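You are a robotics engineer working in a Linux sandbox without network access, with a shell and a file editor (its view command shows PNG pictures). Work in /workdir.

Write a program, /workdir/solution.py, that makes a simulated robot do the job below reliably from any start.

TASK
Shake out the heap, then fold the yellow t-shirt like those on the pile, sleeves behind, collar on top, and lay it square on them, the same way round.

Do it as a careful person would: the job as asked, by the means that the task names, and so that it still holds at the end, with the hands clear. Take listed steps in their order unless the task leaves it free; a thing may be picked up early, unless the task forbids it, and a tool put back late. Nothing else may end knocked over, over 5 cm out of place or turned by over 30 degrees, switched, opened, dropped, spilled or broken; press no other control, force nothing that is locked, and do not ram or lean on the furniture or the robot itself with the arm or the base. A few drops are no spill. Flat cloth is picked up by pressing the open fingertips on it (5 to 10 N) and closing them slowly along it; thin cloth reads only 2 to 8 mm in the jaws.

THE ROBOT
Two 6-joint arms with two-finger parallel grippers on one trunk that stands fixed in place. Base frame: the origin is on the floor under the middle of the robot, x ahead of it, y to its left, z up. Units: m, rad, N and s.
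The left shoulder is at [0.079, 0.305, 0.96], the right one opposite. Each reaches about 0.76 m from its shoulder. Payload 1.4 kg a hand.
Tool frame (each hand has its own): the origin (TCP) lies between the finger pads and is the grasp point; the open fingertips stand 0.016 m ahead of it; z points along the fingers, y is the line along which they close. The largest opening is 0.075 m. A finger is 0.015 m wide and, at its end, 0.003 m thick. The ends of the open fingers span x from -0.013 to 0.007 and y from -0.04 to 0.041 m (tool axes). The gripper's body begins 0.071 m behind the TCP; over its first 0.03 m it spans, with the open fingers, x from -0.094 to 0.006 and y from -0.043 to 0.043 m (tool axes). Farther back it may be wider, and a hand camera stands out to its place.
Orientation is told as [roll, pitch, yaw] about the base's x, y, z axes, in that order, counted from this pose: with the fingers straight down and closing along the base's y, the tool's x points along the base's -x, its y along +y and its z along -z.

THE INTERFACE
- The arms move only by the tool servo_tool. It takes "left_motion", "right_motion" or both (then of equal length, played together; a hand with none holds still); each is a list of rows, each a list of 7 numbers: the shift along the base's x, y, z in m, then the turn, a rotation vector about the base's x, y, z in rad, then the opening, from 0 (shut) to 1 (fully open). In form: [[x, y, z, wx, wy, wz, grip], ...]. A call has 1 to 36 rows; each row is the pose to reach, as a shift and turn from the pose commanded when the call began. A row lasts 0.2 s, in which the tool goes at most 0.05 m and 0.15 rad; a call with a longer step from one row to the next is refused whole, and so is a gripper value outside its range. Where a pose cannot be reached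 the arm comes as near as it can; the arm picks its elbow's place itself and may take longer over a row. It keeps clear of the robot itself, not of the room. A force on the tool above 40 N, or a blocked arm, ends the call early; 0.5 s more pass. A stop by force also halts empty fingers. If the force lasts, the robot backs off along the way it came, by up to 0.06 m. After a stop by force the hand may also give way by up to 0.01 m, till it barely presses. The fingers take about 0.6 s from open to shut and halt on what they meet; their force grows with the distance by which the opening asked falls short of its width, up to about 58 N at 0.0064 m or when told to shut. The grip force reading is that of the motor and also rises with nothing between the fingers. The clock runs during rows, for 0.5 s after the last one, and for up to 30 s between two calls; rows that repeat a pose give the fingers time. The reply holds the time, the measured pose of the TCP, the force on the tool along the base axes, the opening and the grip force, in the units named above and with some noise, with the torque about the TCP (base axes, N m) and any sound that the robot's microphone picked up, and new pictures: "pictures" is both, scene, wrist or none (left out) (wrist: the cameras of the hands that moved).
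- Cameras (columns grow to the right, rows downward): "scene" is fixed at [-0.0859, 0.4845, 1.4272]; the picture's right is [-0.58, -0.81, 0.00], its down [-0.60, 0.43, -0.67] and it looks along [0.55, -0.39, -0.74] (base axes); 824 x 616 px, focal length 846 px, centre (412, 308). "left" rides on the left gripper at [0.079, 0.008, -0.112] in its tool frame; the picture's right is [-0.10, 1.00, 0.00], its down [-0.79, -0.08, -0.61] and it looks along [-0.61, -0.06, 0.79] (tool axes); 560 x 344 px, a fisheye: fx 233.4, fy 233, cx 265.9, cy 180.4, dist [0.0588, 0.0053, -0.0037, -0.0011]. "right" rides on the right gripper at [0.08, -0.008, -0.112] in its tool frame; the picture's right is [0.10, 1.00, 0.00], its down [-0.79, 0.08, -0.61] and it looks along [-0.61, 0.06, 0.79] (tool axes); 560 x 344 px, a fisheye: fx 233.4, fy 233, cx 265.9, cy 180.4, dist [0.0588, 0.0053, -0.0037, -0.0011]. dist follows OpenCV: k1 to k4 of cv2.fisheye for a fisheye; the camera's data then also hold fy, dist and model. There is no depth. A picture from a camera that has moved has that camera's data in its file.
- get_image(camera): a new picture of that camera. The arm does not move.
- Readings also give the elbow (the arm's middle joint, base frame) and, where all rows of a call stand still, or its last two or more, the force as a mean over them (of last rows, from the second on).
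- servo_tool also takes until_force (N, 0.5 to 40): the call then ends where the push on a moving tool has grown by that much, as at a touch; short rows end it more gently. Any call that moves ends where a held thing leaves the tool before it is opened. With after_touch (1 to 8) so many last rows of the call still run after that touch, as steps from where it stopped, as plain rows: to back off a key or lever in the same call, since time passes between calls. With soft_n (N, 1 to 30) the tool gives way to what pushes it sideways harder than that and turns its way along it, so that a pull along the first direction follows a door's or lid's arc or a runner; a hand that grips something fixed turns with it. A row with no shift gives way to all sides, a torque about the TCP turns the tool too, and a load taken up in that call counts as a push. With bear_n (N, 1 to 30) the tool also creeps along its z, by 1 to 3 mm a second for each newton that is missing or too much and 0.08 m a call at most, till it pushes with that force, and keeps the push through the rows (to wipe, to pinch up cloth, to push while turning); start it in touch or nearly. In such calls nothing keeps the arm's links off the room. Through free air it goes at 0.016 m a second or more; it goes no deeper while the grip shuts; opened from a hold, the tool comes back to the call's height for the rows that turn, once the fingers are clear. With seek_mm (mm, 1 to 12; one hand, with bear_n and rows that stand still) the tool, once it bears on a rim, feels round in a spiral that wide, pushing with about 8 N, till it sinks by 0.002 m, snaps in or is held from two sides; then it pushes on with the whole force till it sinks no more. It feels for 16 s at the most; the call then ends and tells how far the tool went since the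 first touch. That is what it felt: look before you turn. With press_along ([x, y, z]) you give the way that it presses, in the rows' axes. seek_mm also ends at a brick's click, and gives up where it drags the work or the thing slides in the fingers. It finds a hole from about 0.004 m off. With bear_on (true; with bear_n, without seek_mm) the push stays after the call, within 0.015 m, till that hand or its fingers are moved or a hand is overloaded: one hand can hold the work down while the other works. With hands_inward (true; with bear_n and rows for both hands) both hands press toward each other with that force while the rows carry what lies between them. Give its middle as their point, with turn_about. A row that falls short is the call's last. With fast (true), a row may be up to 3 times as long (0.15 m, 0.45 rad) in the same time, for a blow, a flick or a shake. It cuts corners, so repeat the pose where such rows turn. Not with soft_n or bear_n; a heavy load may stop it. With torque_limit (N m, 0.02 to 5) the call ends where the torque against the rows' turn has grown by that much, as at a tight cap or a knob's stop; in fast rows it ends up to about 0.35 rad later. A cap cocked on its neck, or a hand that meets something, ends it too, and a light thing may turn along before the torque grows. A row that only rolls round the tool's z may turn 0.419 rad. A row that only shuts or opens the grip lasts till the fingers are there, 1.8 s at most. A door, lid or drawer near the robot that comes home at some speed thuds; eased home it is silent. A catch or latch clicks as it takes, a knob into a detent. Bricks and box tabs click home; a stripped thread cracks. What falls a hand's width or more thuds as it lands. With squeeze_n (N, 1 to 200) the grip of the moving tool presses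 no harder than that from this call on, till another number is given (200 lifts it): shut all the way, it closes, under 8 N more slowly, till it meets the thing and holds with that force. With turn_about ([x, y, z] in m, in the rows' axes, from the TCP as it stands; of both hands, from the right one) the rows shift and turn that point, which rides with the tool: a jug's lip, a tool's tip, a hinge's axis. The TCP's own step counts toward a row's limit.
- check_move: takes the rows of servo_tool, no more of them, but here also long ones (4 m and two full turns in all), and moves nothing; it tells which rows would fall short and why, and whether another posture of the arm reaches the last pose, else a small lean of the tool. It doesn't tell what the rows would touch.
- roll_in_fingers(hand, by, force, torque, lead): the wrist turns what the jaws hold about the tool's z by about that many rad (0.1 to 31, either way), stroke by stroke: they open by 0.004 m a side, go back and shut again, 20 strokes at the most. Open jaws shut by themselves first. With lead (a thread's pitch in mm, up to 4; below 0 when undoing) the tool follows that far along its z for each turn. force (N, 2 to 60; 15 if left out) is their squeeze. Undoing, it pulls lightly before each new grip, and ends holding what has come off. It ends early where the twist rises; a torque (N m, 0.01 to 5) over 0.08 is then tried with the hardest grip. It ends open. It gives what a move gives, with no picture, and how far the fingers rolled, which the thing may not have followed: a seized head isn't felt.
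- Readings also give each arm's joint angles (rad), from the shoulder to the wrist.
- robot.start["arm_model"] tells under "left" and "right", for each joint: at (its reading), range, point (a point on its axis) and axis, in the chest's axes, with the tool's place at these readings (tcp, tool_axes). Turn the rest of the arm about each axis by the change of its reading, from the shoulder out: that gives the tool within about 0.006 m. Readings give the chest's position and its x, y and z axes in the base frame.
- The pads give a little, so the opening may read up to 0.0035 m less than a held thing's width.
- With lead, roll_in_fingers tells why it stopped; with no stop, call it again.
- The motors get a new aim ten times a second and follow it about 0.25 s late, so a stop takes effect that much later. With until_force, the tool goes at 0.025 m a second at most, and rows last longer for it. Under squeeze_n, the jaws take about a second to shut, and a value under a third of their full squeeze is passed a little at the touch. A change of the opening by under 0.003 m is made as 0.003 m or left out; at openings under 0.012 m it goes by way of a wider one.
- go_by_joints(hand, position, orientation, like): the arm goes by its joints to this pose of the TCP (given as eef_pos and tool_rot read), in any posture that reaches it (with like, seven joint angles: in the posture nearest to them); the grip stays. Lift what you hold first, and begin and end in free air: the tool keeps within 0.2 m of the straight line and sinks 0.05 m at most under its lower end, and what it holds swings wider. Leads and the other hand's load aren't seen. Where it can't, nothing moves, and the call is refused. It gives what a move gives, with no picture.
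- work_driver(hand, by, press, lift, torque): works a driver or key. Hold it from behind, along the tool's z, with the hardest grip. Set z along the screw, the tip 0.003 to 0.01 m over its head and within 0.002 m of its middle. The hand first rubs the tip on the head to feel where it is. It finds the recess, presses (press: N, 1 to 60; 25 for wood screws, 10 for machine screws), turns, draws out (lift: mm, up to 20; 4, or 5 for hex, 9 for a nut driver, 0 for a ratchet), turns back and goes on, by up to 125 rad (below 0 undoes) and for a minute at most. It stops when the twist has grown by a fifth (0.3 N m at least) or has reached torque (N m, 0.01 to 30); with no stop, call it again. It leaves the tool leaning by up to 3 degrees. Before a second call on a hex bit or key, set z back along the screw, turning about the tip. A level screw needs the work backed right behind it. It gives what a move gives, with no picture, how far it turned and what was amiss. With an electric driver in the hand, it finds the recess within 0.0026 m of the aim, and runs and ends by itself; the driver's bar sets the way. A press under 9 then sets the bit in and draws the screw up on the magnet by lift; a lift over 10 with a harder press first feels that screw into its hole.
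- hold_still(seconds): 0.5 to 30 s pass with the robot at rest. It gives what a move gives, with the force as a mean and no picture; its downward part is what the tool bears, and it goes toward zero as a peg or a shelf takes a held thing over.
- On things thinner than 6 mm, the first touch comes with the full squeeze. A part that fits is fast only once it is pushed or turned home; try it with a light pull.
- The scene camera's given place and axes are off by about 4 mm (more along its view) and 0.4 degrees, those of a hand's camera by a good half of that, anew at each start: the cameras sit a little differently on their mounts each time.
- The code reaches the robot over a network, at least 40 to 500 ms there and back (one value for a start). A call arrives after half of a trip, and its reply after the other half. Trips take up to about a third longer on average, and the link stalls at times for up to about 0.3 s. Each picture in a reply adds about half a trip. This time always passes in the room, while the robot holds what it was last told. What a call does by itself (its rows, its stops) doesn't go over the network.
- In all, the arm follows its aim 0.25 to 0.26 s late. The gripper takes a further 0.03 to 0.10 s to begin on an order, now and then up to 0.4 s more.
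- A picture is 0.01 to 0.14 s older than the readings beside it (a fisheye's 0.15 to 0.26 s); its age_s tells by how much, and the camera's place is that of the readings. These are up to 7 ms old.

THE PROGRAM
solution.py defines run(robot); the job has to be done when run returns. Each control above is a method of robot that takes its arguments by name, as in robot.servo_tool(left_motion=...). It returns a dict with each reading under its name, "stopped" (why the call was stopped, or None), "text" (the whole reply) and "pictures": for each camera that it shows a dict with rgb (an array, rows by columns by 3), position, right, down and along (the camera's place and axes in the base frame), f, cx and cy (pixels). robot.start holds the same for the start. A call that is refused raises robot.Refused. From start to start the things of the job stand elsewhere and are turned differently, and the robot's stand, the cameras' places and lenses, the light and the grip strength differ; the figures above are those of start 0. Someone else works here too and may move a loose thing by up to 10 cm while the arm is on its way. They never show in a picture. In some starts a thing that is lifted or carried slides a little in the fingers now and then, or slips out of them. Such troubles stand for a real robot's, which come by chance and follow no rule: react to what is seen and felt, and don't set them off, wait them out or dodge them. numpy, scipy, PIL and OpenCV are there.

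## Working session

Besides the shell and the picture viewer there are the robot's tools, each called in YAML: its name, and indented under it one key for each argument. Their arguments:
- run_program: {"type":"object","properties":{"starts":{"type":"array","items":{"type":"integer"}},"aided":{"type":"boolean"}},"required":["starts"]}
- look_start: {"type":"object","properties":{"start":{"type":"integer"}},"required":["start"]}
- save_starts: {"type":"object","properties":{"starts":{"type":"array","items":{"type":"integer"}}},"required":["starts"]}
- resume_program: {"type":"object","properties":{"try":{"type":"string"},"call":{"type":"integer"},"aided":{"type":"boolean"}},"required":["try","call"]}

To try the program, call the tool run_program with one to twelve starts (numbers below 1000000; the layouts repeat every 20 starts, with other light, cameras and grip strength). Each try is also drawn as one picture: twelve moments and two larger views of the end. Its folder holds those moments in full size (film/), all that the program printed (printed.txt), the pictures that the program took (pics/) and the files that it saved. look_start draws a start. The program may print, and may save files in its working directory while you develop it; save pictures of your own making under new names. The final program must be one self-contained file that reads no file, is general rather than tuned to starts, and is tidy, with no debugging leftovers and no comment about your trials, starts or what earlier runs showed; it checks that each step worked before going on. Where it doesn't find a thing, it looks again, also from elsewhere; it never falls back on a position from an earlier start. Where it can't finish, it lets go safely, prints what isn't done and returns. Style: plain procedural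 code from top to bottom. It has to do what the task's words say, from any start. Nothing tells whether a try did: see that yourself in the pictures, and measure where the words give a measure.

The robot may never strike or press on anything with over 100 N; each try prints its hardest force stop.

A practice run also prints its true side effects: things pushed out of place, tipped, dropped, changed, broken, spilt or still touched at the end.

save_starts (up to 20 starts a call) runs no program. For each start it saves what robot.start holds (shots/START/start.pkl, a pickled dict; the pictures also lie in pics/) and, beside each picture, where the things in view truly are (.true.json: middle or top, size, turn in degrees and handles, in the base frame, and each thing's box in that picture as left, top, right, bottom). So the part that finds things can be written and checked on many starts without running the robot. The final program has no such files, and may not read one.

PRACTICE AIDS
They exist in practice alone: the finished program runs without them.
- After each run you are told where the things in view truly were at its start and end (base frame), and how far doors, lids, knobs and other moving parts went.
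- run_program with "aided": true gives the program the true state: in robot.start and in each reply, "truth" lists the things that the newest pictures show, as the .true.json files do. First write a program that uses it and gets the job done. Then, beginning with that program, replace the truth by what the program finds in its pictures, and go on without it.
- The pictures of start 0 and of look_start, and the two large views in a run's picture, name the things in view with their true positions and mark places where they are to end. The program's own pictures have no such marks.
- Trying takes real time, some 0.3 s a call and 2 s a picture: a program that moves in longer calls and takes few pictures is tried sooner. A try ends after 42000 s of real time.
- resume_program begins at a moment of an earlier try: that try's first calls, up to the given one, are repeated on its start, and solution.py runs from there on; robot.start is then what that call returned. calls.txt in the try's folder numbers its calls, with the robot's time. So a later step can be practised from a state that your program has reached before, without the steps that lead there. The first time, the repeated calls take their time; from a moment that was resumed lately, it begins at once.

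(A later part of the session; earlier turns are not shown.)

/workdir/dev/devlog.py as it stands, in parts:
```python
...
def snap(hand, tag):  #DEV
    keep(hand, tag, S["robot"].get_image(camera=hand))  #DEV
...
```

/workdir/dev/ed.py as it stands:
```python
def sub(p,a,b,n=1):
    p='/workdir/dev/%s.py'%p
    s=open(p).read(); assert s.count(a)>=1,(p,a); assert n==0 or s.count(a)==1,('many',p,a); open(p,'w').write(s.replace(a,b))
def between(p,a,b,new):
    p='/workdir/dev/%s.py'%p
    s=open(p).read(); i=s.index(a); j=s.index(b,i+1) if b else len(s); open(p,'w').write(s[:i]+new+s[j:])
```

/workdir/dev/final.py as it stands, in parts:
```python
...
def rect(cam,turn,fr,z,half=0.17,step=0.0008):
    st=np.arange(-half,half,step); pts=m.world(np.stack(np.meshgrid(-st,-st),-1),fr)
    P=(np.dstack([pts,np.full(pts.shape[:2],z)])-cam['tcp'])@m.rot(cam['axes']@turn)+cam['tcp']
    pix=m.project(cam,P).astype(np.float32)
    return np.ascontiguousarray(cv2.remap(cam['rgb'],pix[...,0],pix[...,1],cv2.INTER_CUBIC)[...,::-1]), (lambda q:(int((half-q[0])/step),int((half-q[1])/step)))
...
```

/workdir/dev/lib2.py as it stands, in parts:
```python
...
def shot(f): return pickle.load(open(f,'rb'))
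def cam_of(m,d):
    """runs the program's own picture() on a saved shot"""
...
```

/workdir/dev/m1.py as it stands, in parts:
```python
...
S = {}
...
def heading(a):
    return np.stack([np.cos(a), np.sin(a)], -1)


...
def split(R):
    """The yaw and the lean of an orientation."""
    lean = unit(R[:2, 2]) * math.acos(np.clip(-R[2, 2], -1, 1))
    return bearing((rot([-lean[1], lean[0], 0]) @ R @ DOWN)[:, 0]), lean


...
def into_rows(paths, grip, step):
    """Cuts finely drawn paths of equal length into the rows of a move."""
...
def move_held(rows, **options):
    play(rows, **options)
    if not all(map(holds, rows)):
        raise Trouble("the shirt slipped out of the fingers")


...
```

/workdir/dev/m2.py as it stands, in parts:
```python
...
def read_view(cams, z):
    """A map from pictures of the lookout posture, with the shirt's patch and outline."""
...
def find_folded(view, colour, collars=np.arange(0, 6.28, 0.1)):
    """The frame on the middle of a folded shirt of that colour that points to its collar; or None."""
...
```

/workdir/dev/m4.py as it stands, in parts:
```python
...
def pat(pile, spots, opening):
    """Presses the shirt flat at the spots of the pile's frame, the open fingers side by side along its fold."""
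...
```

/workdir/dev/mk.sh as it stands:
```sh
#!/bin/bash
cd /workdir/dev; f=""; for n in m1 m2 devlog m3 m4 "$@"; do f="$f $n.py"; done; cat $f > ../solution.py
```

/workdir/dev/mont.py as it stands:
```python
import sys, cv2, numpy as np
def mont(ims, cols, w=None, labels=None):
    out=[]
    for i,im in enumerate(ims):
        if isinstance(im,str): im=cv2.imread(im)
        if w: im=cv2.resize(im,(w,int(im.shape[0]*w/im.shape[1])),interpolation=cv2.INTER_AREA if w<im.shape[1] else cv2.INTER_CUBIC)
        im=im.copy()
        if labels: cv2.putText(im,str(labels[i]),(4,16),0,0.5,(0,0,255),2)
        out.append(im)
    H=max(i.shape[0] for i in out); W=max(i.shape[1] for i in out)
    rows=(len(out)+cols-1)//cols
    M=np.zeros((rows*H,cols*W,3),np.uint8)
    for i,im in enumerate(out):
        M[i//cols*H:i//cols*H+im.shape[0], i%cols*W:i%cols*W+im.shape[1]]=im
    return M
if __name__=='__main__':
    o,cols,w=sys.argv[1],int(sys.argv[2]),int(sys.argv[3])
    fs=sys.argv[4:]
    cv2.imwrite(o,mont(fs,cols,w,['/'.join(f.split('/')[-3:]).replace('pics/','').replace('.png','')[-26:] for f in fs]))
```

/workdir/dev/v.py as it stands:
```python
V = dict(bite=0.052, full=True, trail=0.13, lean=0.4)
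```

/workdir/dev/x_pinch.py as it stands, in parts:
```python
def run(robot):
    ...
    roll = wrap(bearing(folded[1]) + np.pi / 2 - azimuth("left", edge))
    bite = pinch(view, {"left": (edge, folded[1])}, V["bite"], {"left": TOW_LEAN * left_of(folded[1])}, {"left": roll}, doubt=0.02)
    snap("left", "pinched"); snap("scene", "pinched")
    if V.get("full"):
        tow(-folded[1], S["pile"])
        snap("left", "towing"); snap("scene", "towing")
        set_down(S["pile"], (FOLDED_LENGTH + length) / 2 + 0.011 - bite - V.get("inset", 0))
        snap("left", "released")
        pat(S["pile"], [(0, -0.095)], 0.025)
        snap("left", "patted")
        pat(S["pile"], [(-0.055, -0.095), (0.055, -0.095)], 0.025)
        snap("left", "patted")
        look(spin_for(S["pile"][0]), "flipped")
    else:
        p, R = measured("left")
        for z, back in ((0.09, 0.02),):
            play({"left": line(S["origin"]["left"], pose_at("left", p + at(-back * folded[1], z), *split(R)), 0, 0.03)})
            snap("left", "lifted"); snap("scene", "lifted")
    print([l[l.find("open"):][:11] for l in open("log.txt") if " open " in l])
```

View /workdir/view/a.png

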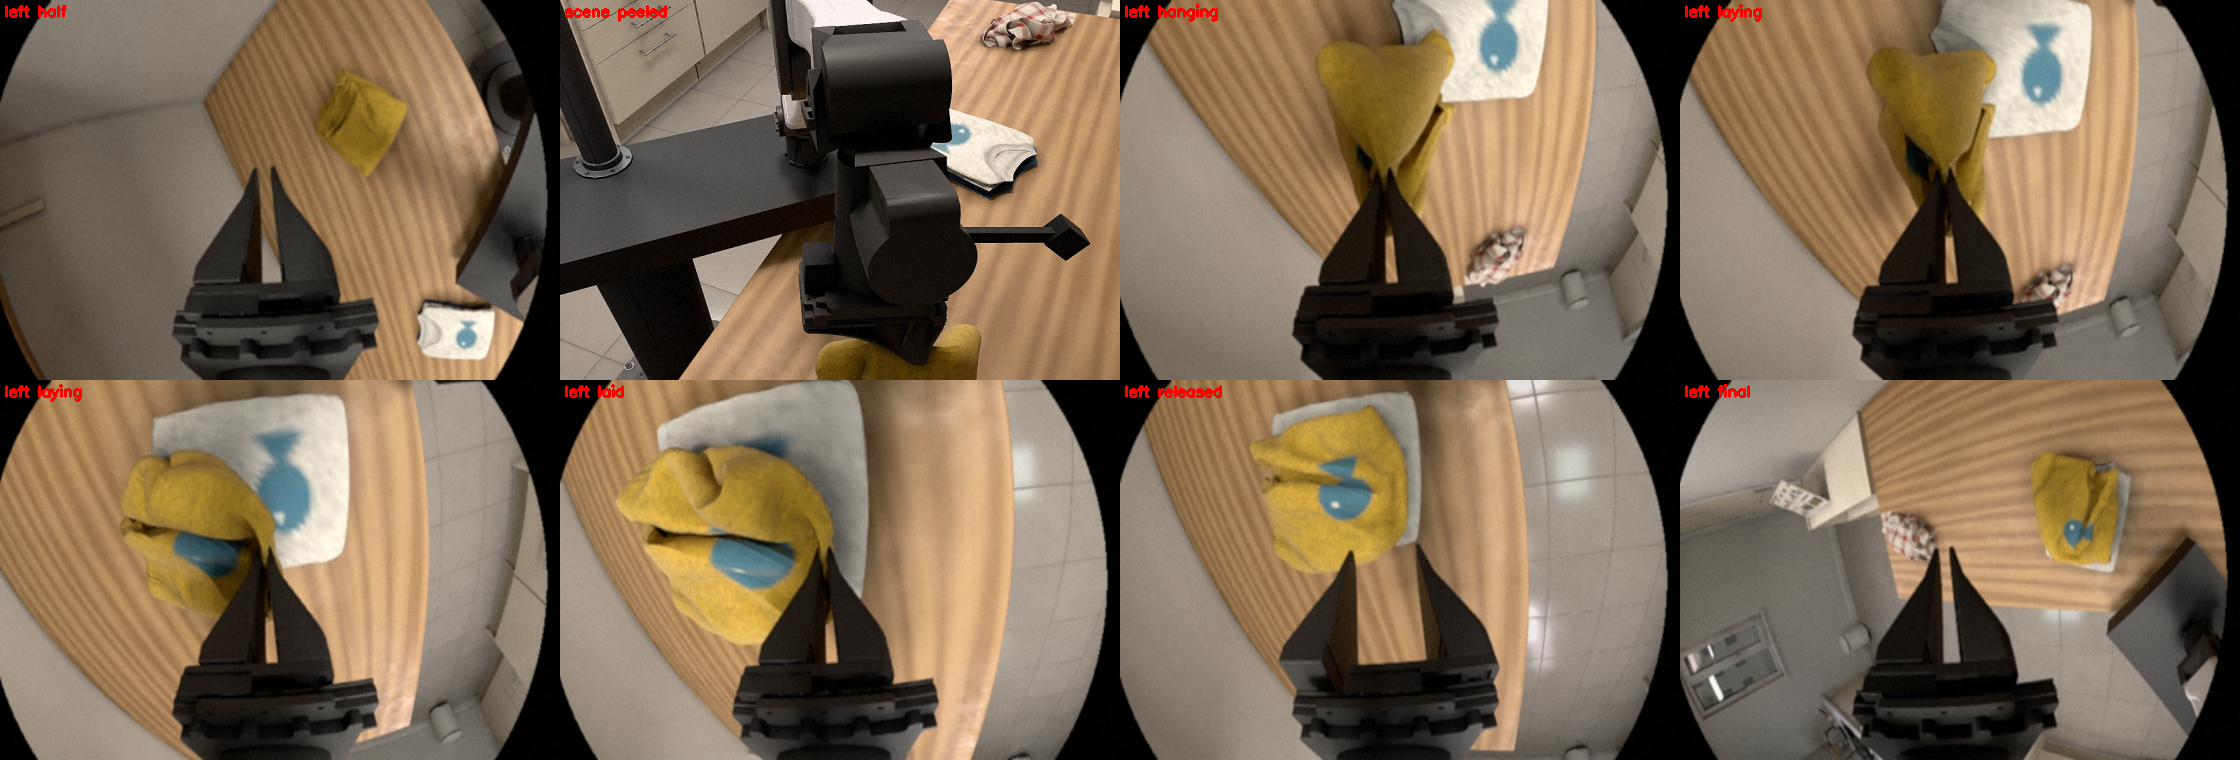

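```bash
cd /workdir; cat dev/towv.py; cat dev/final.py; python3 dev/towv.py 028 2>&1 | tail
```

```text
"""towv.py runs... -> pinched, tow stop, laid, released in the believed pile frame"""
import sys,re; sys.path.insert(0,'/workdir/dev')
from lib2 import *
import final
m=final.m
def rect(cam,fr,z,hu,w0,w1,step):
    pts=m.world(np.stack(np.meshgrid(-np.arange(-hu,hu,step),-np.arange(-w1,-w0,step)),-1),fr)
    pix=m.project(cam,np.dstack([pts,np.full(pts.shape[:2],z)])).astype(np.float32)
    return np.ascontiguousarray(cv2.remap(cam['rgb'],pix[...,0],pix[...,1],cv2.INTER_CUBIC)[...,::-1]), (lambda q:(int((hu-q[0])/step),int((w1-q[1])/step)))
rows=[]
for r in sys.argv[1:]:
    g=lambda t:sorted(glob.glob(r+'/shot_*_left_%s.pkl'%t))
    if not g('laid'): continue
    l=[x for x in open(r+'/log.txt') if x.startswith('PILE')][-1].split('close')[1]
    v=[float(x) for x in re.findall(r'-?\d+\.\d*',l)[:4]]; pile=(np.array(v[:2]),m.unit(v[2:]))
    row=[]
    for t,z in (('pileclose',0.774),('towing',0.77),('laid',0.795),('released',0.795)):
        d=shot(g(t)[0]); cam=cam_of(m,d); im,P=rect(cam,pile,z,0.16,-0.16,0.3,0.002)
        cv2.rectangle(im,P((0.0945,0.1145)),P((-0.0945,-0.1145)),(0,0,255),1); cv2.line(im,P((0,0.3)),P((0,-0.16)),(0,0,255),1)
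        tip=d['pose'][0]+0.016*d['pose'][1][:,2]; cv2.circle(im,P(m.local(tip[:2],pile)),3,(0,255,0),-1); row.append(im)
    row=np.hstack(row); cv2.putText(row,r.split('/')[-1],(4,14),0,0.5,(0,0,255),1); rows.append(row)
if len(rows)%2: rows.append(np.zeros_like(rows[0]))
cv2.imwrite('/workdir/view/a.png',np.vstack([np.hstack(rows[i:i+2]) for i in range(0,len(rows),2)]))
"""final.py cols runs... -> last lookout view in the believed pile frame, pile outline red, +2.5 cm orange"""
import sys; sys.path.insert(0,'/workdir/dev')
from lib2 import *
m=load('m1','m2',quiet=True); ims=[]; names=[]
def rect(cam,turn,fr,z,half=0.17,step=0.0008):
    st=np.arange(-half,half,step); pts=m.world(np.stack(np.meshgrid(-st,-st),-1),fr)
    P=(np.dstack([pts,np.full(pts.shape[:2],z)])-cam['tcp'])@m.rot(cam['axes']@turn)+cam['tcp']
    pix=m.project(cam,P).astype(np.float32)
    return np.ascontiguousarray(cv2.remap(cam['rgb'],pix[...,0],pix[...,1],cv2.INTER_CUBIC)[...,::-1]), (lambda q:(int((half-q[0])/step),int((half-q[1])/step)))
if __name__=='__main__':
  for r in sys.argv[2:]:
    fs=sorted(glob.glob(r+'/shot_*_flipped.pkl')); ps=sorted(glob.glob(r+'/shot_*_left_pile.pkl'))
    if len(fs)<2: continue
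    d=shot(fs[-1]); dp=shot(ps[-1]); cp=cam_of(m,dp); cam=cam_of(m,d)
    pile=m.find_folded(m.read_view([cp],m.PILE_Z-0.01),'pale')
    im,P=rect(cam,d['eps'],pile,0.79)
    cv2.rectangle(im,P((0.0945,0.1145)),P((-0.0945,-0.1145)),(0,0,255),1); cv2.rectangle(im,P((0.1195,0.1395)),P((-0.1195,-0.1395)),(255,0,0),1)
    ims.append(im); names.append(r.split('/')[-1])
  cv2.imwrite('/workdir/view/a.png',mont(ims,int(sys.argv[1]),None,names))
Traceback (most recent call last):
  File "/workdir/dev/towv.py", line 23, in <module>
    cv2.imwrite('/workdir/view/a.png',np.vstack([np.hstack(rows[i:i+2]) for i in range(0,len(rows),2)]))
                                      ~~~~~~~~~^^^^^^^^^^^^^^^^^^^^^^^^^^^^^^^^^^^^^^^^^^^^^^^^^^^^^^^^
ValueError: need at least one array to concatenate
```

```bash
cd /workdir; cat > dev/ba.py <<'EOF'
"""ba.py runs... -> per try: flipped view, tow stop (wrist), final view"""
import sys; sys.path.insert(0,'/workdir/dev')
from lib2 import *
import final
m=final.m; ims=[]; names=[]
for r in sys.argv[1:]:
    fs=sorted(glob.glob(r+'/shot_*_flipped.pkl')); ps=sorted(glob.glob(r+'/shot_*_left_pile.pkl')); ts=sorted(glob.glob(r+'/shot_*_left_towing.pkl'))
    if len(fs)<2 or not ts: continue
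    d=shot(fs[0]); cam=cam_of(m,d); v=m.read_view([cam],0.755); fo=m.find_folded(v,'yellow')
    im,P=final.rect(cam,d['eps'],fo,0.755,0.16,0.001); cv2.rectangle(im,P((0.0945,0.1145)),P((-0.0945,-0.1145)),(0,0,255),1); ims.append(im); names.append(r[-2:]+' flipped')
    d=shot(ts[-1]); p,R=d['pose']; way=m.heading(m.split(R)[0]-np.pi/2)
    im,P=final.rect(cam_of(m,d),np.zeros(3),(p[:2]+0.09*way,way),0.77,0.16,0.001); ims.append(im); names.append('stop %.1f'%(1000*d['opening']))
    d=shot(fs[-1]); cp=cam_of(m,shot(ps[-1])); cam=cam_of(m,d); pile=m.find_folded(m.read_view([cp],m.PILE_Z-0.01),'pale')
    im,P=final.rect(cam,d['eps'],pile,0.795,0.16,0.001); cv2.rectangle(im,P((0.0945,0.1145)),P((-0.0945,-0.1145)),(0,0,255),1); ims.append(im); names.append('final')
cv2.imwrite('/workdir/view/a.png',mont(ims,6,None,names))
EOF
python3 dev/ba.py runs/028*
```

```text
(no output)
```

View /workdir/view/a.png

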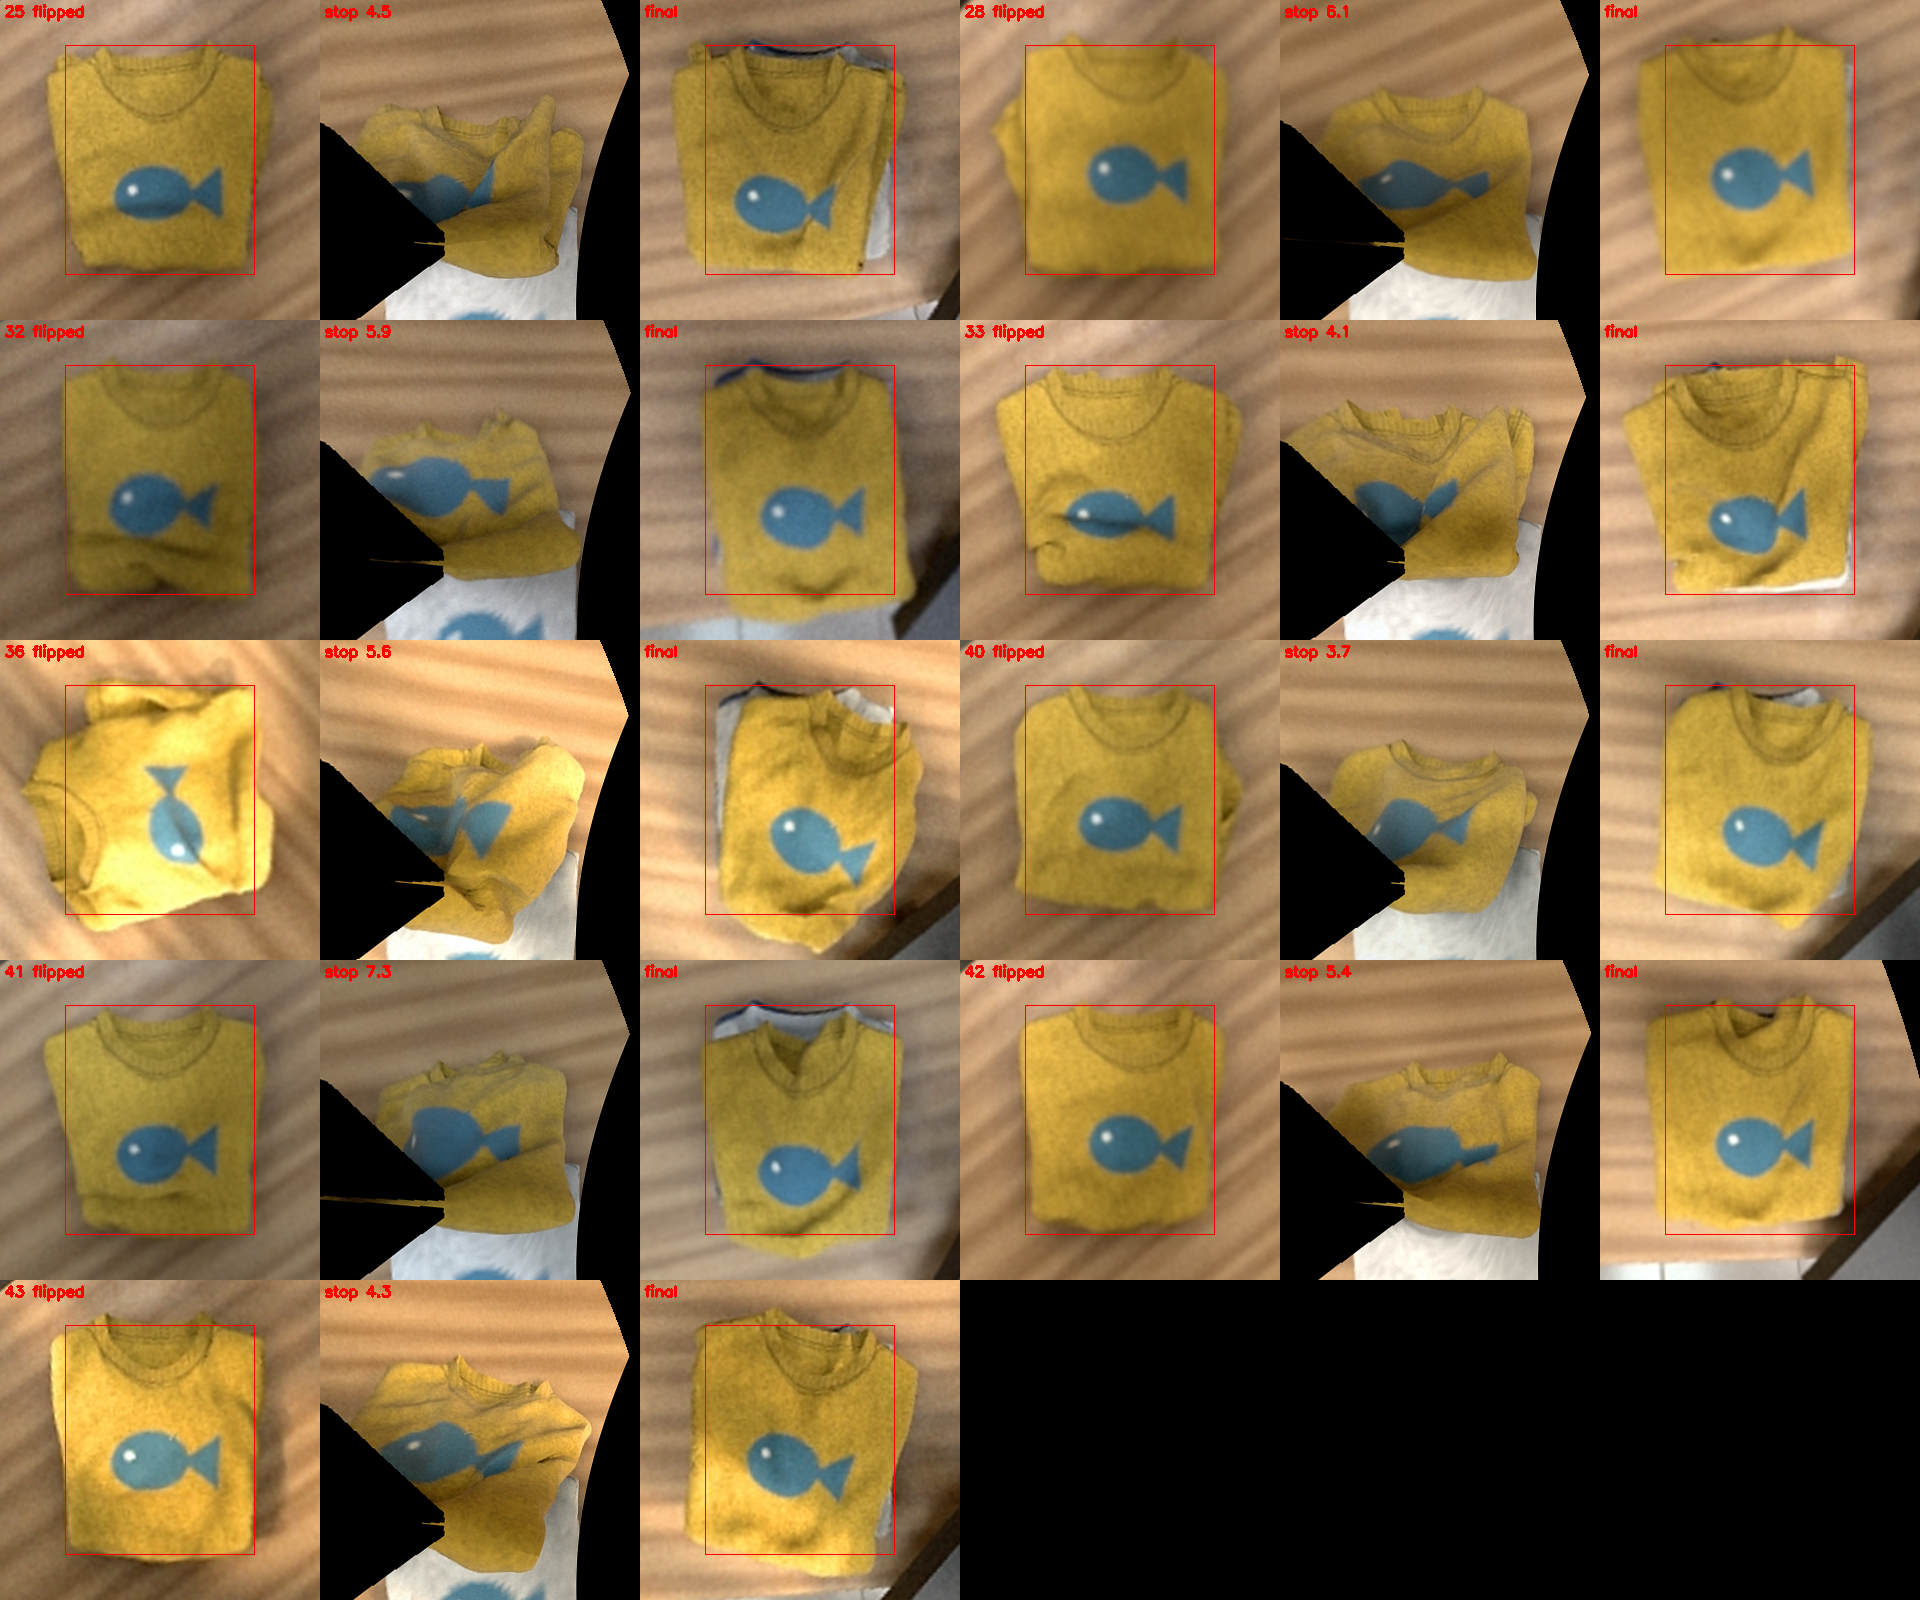

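```bash
cd /workdir; for r in 031 032 033; do tail -1 runs/${r}_start40/solution.py; done; cat > /tmp/t19.py <<'EOF'
import sys,re,glob; sys.path.insert(0,'/workdir/dev')
from lib2 import *
ims=[];names=[]
for r in sys.argv[2:]:
  for f in sorted(glob.glob(r+'/shot_*_left_*.pkl')):
    d=shot(f)
    if d['tag'] not in ('pinched','lifted','towing'): continue
    im=d['cam']['rgb'][20:290,110:420,::-1]
    im=cv2.resize(im,None,fx=1.1,fy=1.1,interpolation=cv2.INTER_CUBIC); im=np.clip(255*(im/255.)**0.7,0,255).astype(np.uint8)
    ims.append(im); names.append('%s %s %.1f'%(r[5:8]+r[-3:],d['tag'],d['opening']*1000))
cv2.imwrite('/workdir/view/a.png',mont(ims,int(sys.argv[1]),None,names))
EOF
python3 /tmp/t19.py 6 runs/028_start{28,32,41,42,25,33,40,43} runs/031* runs/032* runs/033* runs/034*
```

```text
V = dict(bite=0.052, scoop=0.0, film=True, closing=[(0.25, 0.1, 0.125), (0.5, 0.3, 0.25), (0.75, 0.7, 0.5), (0.88, 0.85, 0.625), (1, 1, 0.75), (1, 1, 1)])
V = dict(bite=0.045, scoop=0.28, film=True, closing=[(0.5, 0.3, 0.25), (0.75, 0.7, 0.5), (0.88, 0.95, 0.7), (1, 1, 1)])
V = dict(bite=0.045, inset=0.032, dip=0.0, scoop=0.0, film=True, closing=[(0.25, 0, 0.25), (0.5, 0, 0.5), (0.7, 0, 0.7), (0.9, 0, 1)])
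```

View /workdir/view/a.png

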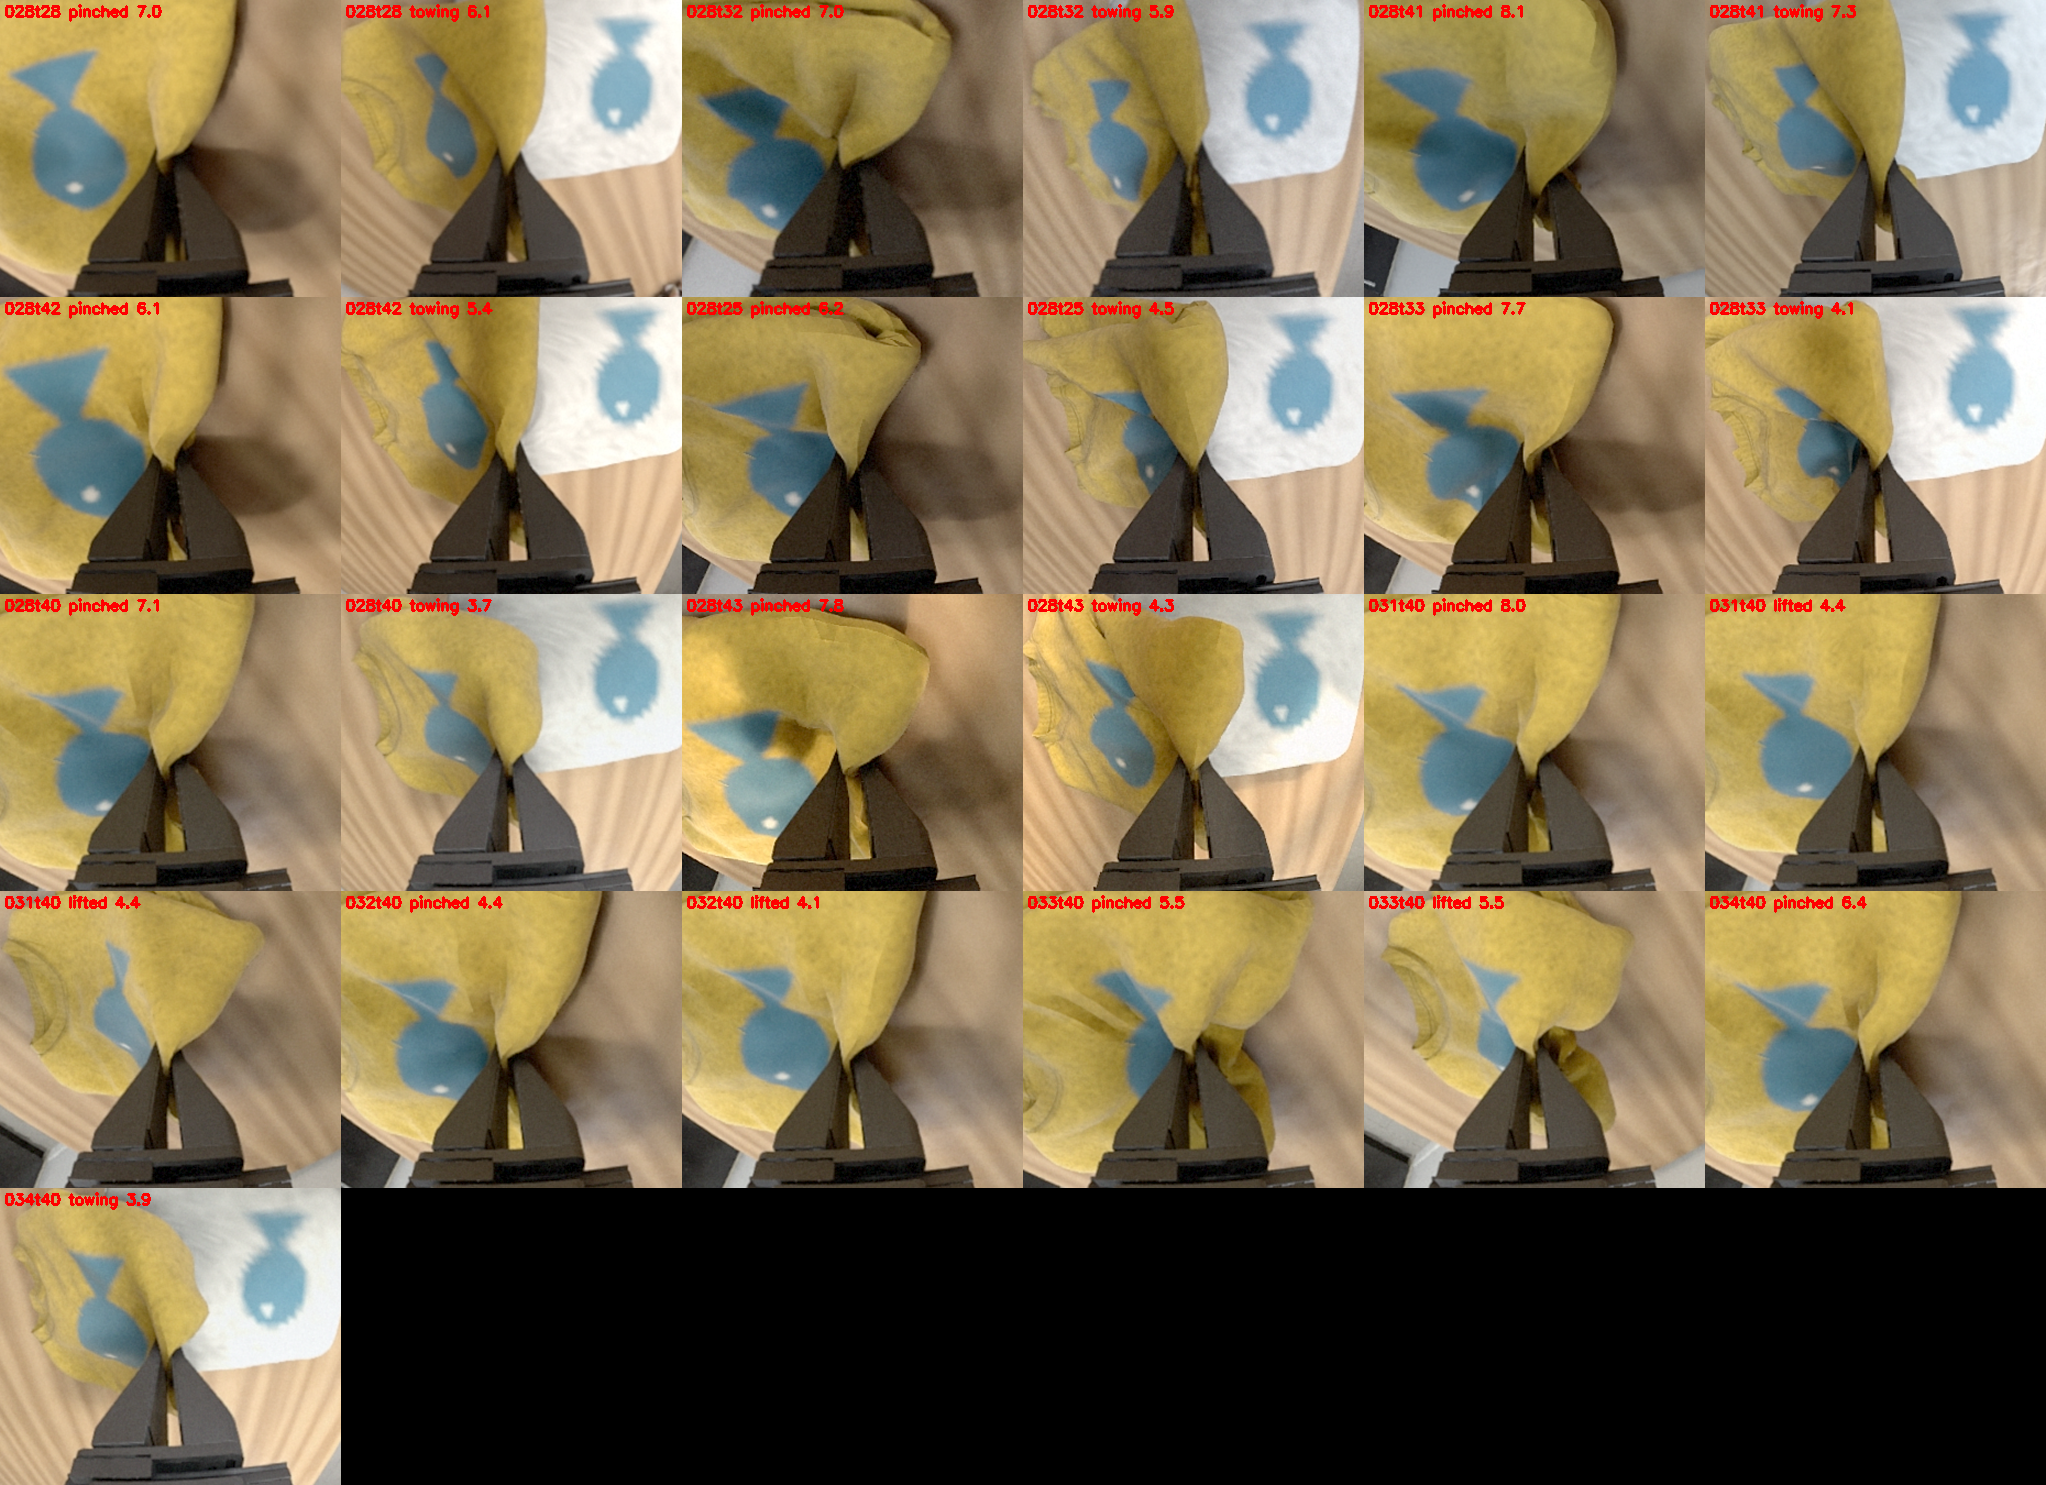

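```bash
cd /workdir; python3 dev/ba.py runs/024* runs/026* runs/027*; grep -n "def tow(" -A50 dev/old/v027/m4.py | head -120; for r in runs/027*; do echo $r $(grep -A8 "MOVE tow" $r/log.txt | grep -o "open 0.00[0-9]*" | tr '\n' ' '); done
```

```text
299:def tow(way, pile):
300-    """Draws the held shirt over the table to the pile's collar, and its front high over the pile's edge.
301-
302-    The hand bears most of the weight there, or the shirt would drag the pile along.
303-    """
304-    path, angles, left = tow_path(fingertips("left")[:2], way, pile)
305-    heights = np.interp(off_pile(path, pile), [0, 0.025, 0.06, 0.1], [TOW_Z, TOW_Z - 0.015, 0.795, TABLE_Z + 0.015])
306-    poses = [S["origin"]["left"]]
307-    yaws = split(poses[0][1])[0] + angles - angles[0]
308-    for xy, yaw, z in list(zip(path, yaws, heights))[1:max(2, np.sum(left > 0.15))]:
309-        p, R = pose_at("left", at(xy, z + 0.016), yaw, 0.7 * split(poses[-1][1])[1])
310-        poses.append((p - 0.016 * (UP + R[:, 2]), R))
311-    move_held(into_rows({"left": poses}, 0, 0.03), rest=1)
312-
313-
314-def side_error(pile, width):
315-    """How far the trailing shirt lies to the left of the pile, by their right edges, which are under the camera."""
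316-    close = colours(from_above(picture("left", "towing"), PILE_Z))
317-    tip = local(fingertips("left")[:2], pile)[1]
318-
319-    def reach(colour, along):
320-        strip = np.stack(np.meshgrid(np.arange(-0.135, -0.04, 0.001), np.linspace(*along, 30)), -1)
321-        cloth = sample(close[colour], world(strip, pile)) > 0.5
322-        return np.median(np.where(cloth, -strip[..., 0], 0).max(1))
323-
324-    below, above = reach("pale", (-0.085, tip - 0.04)), reach("yellow", (tip + 0.02, tip + 0.1))
325-    log("EDGES", below, above, local(fingertips("left")[:2], pile))  #DEV
326-    if abs(below - FOLDED_WIDTH / 2) > 0.025:
327-        below = FOLDED_WIDTH / 2
328-    return np.clip(below - above + (width - FOLDED_WIDTH) / 2 - 0.006, -0.03, 0.03) if above else 0.0
329-
330-
331-def set_down(pile, size, bite):
332-    """Draws the shirt's tail steeply up the pile's edge, so that it does not drag, and lowers the shirt about it."""
333-    across = local(fingertips("left")[:2], pile)[0] / 2 - side_error(pile, size[0])
334-    length = (FOLDED_LENGTH + size[1]) / 2 + 0.018 - bite
335-    arc = [(length - slack) * heading(angle) for slack, angle in ((0.06, 0.8), (0.014, 0.76), (0.011, 0.56), (0.006, 0.35), (-0.002, 0.15))]
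336-    places = [at(world([across, FOLDED_LENGTH / 2 - gone], pile), PILE_Z + height + 0.016) for gone, height in arc]
337-    yaw = split(measured("left")[1])[0]
338-    while not allowed("left", places[-1], posed(yaw, (0, 0))) and norm(places[-1] - places[-2]) > 0.02:
339-        places[-1] = places[-1] + 0.002 * at(pile[1], 0.5)
340-    for place in places[:-1] * S.get("steps", 0):  #DEV
341-        carry({"left": ([], pose_at("left", place, yaw, slack=0))}, 0.03)  #DEV
342-        snap("left", "towing"); snap("scene", "towing")  #DEV
343-    if S.get("steps"): places = places[-1:]  #DEV
344-    carry({"left": (places[:-1], pose_at("left", places[-1], yaw, slack=0))}, 0.03)
345-    snap("left", "laid")  #DEV
346-    beyond = places[-1] - at(0.03 * pile[1], 0)
347-    release(["left"], opening=0.025, sweep=-0.025 * pile[1] * allowed("left", beyond, posed(yaw, (0, 0))))
348-
349-
runs/027_start24 open 0.008 open 0.0043
runs/027_start25
runs/027_start26
runs/027_start27
runs/027_start28
runs/027_start29
runs/027_start30
runs/027_start31 open 0.0071 open 0.0065
runs/027_start32
runs/027_start34
runs/027_start37
runs/027_start39
```

View /workdir/view/a.png

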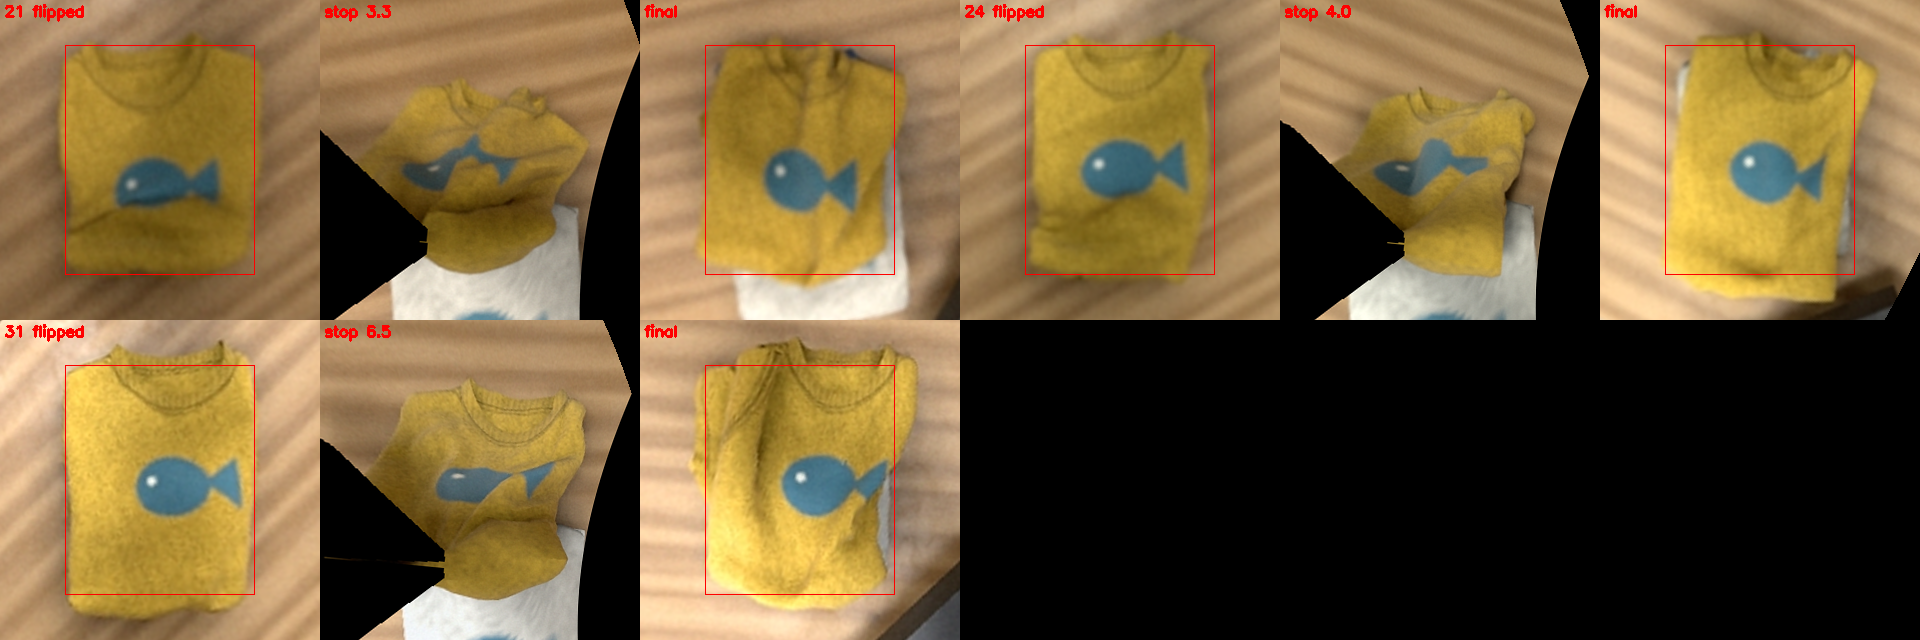

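```bash
cd /workdir/dev; python3 - <<'EOF'
from ed import *
sub('m4','''    move_held(into_rows({"left": poses}, 0, 0.03), rest=1)
''','''    while S.get("film") and len(poses) > 7:  #DEV
        n = 7 if len(poses) > 22 else 4  #DEV
        move_held(into_rows({"left": poses[:n + 1]}, 0, 0.03)); poses = poses[n:]; snap("left", "way"); snap("scene", "way")  #DEV
    move_held(into_rows({"left": poses}, 0, 0.03), rest=1)
''')
sub('x_pinch','''        pat(S["pile"], [(0, -0.095)], 0.025)
        snap("left", "patted")
        pat(S["pile"], [(-0.055, -0.095), (0.055, -0.095)], 0.025)
        snap("left", "patted")
''','''        if V.get("pat"):
            pat(S["pile"], V["pat"], 0.025)
            snap("left", "patted")
''')
EOF
echo 'V = dict(bite=0.056, full=True, trail=0.135, lean=0.2, back=0.0, last=0.15, film=True, low=0.025, reach=0.615)' > v.py; ./mk.sh x_pinch v
```

```text
(no output)
```

resume_program:
  try: "028_start40"
  call: 129
  aided: true

```text
start 40: the program ran to its end; ended at 334 s after 43 calls; force stops 0; side effects: none; picture: runs/037_start40/film.png
truly, at the start (base frame, m): yellow t-shirt middle [0.317, 0.342, 0.767], its own corners (two of the hem, then the upper outer ends) [[0.336, 0.289, 0.742], [0.386, 0.355, 0.742], [0.398, 0.397, 0.741], [0.277, 0.26, 0.741]], the middle of its top edge [0.285, 0.442, 0.749], 20% lying open; folded white t-shirt middle [0.078, 0.584, 0.771], turned -43.0 degrees; folded blue t-shirt middle [0.082, 0.595, 0.75], turned -46.0 degrees
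truly, at the end (base frame, m): yellow t-shirt middle [0.071, 0.579, 0.799], its own corners (two of the hem, then the upper outer ends) [[0.111, 0.683, 0.794], [0.199, 0.585, 0.773], [0.118, 0.575, 0.787], [0.089, 0.61, 0.792]], the middle of its top edge [0.151, 0.642, 0.801], 26% lying open
['open 0.0743', 'open 0.0743', 'open 0.0083', 'open 0.0046', 'open 0.0044', 'open 0.0044', 'open 0.0044', 'open 0.0044', 'open 0.0044', 'open 0.0044', 'open 0.0041', 'open 0.0041', 'open 0.0041', 'open 0.0041', 'open 0.0253', 'open 0.0085', 'open 0.0069']
```

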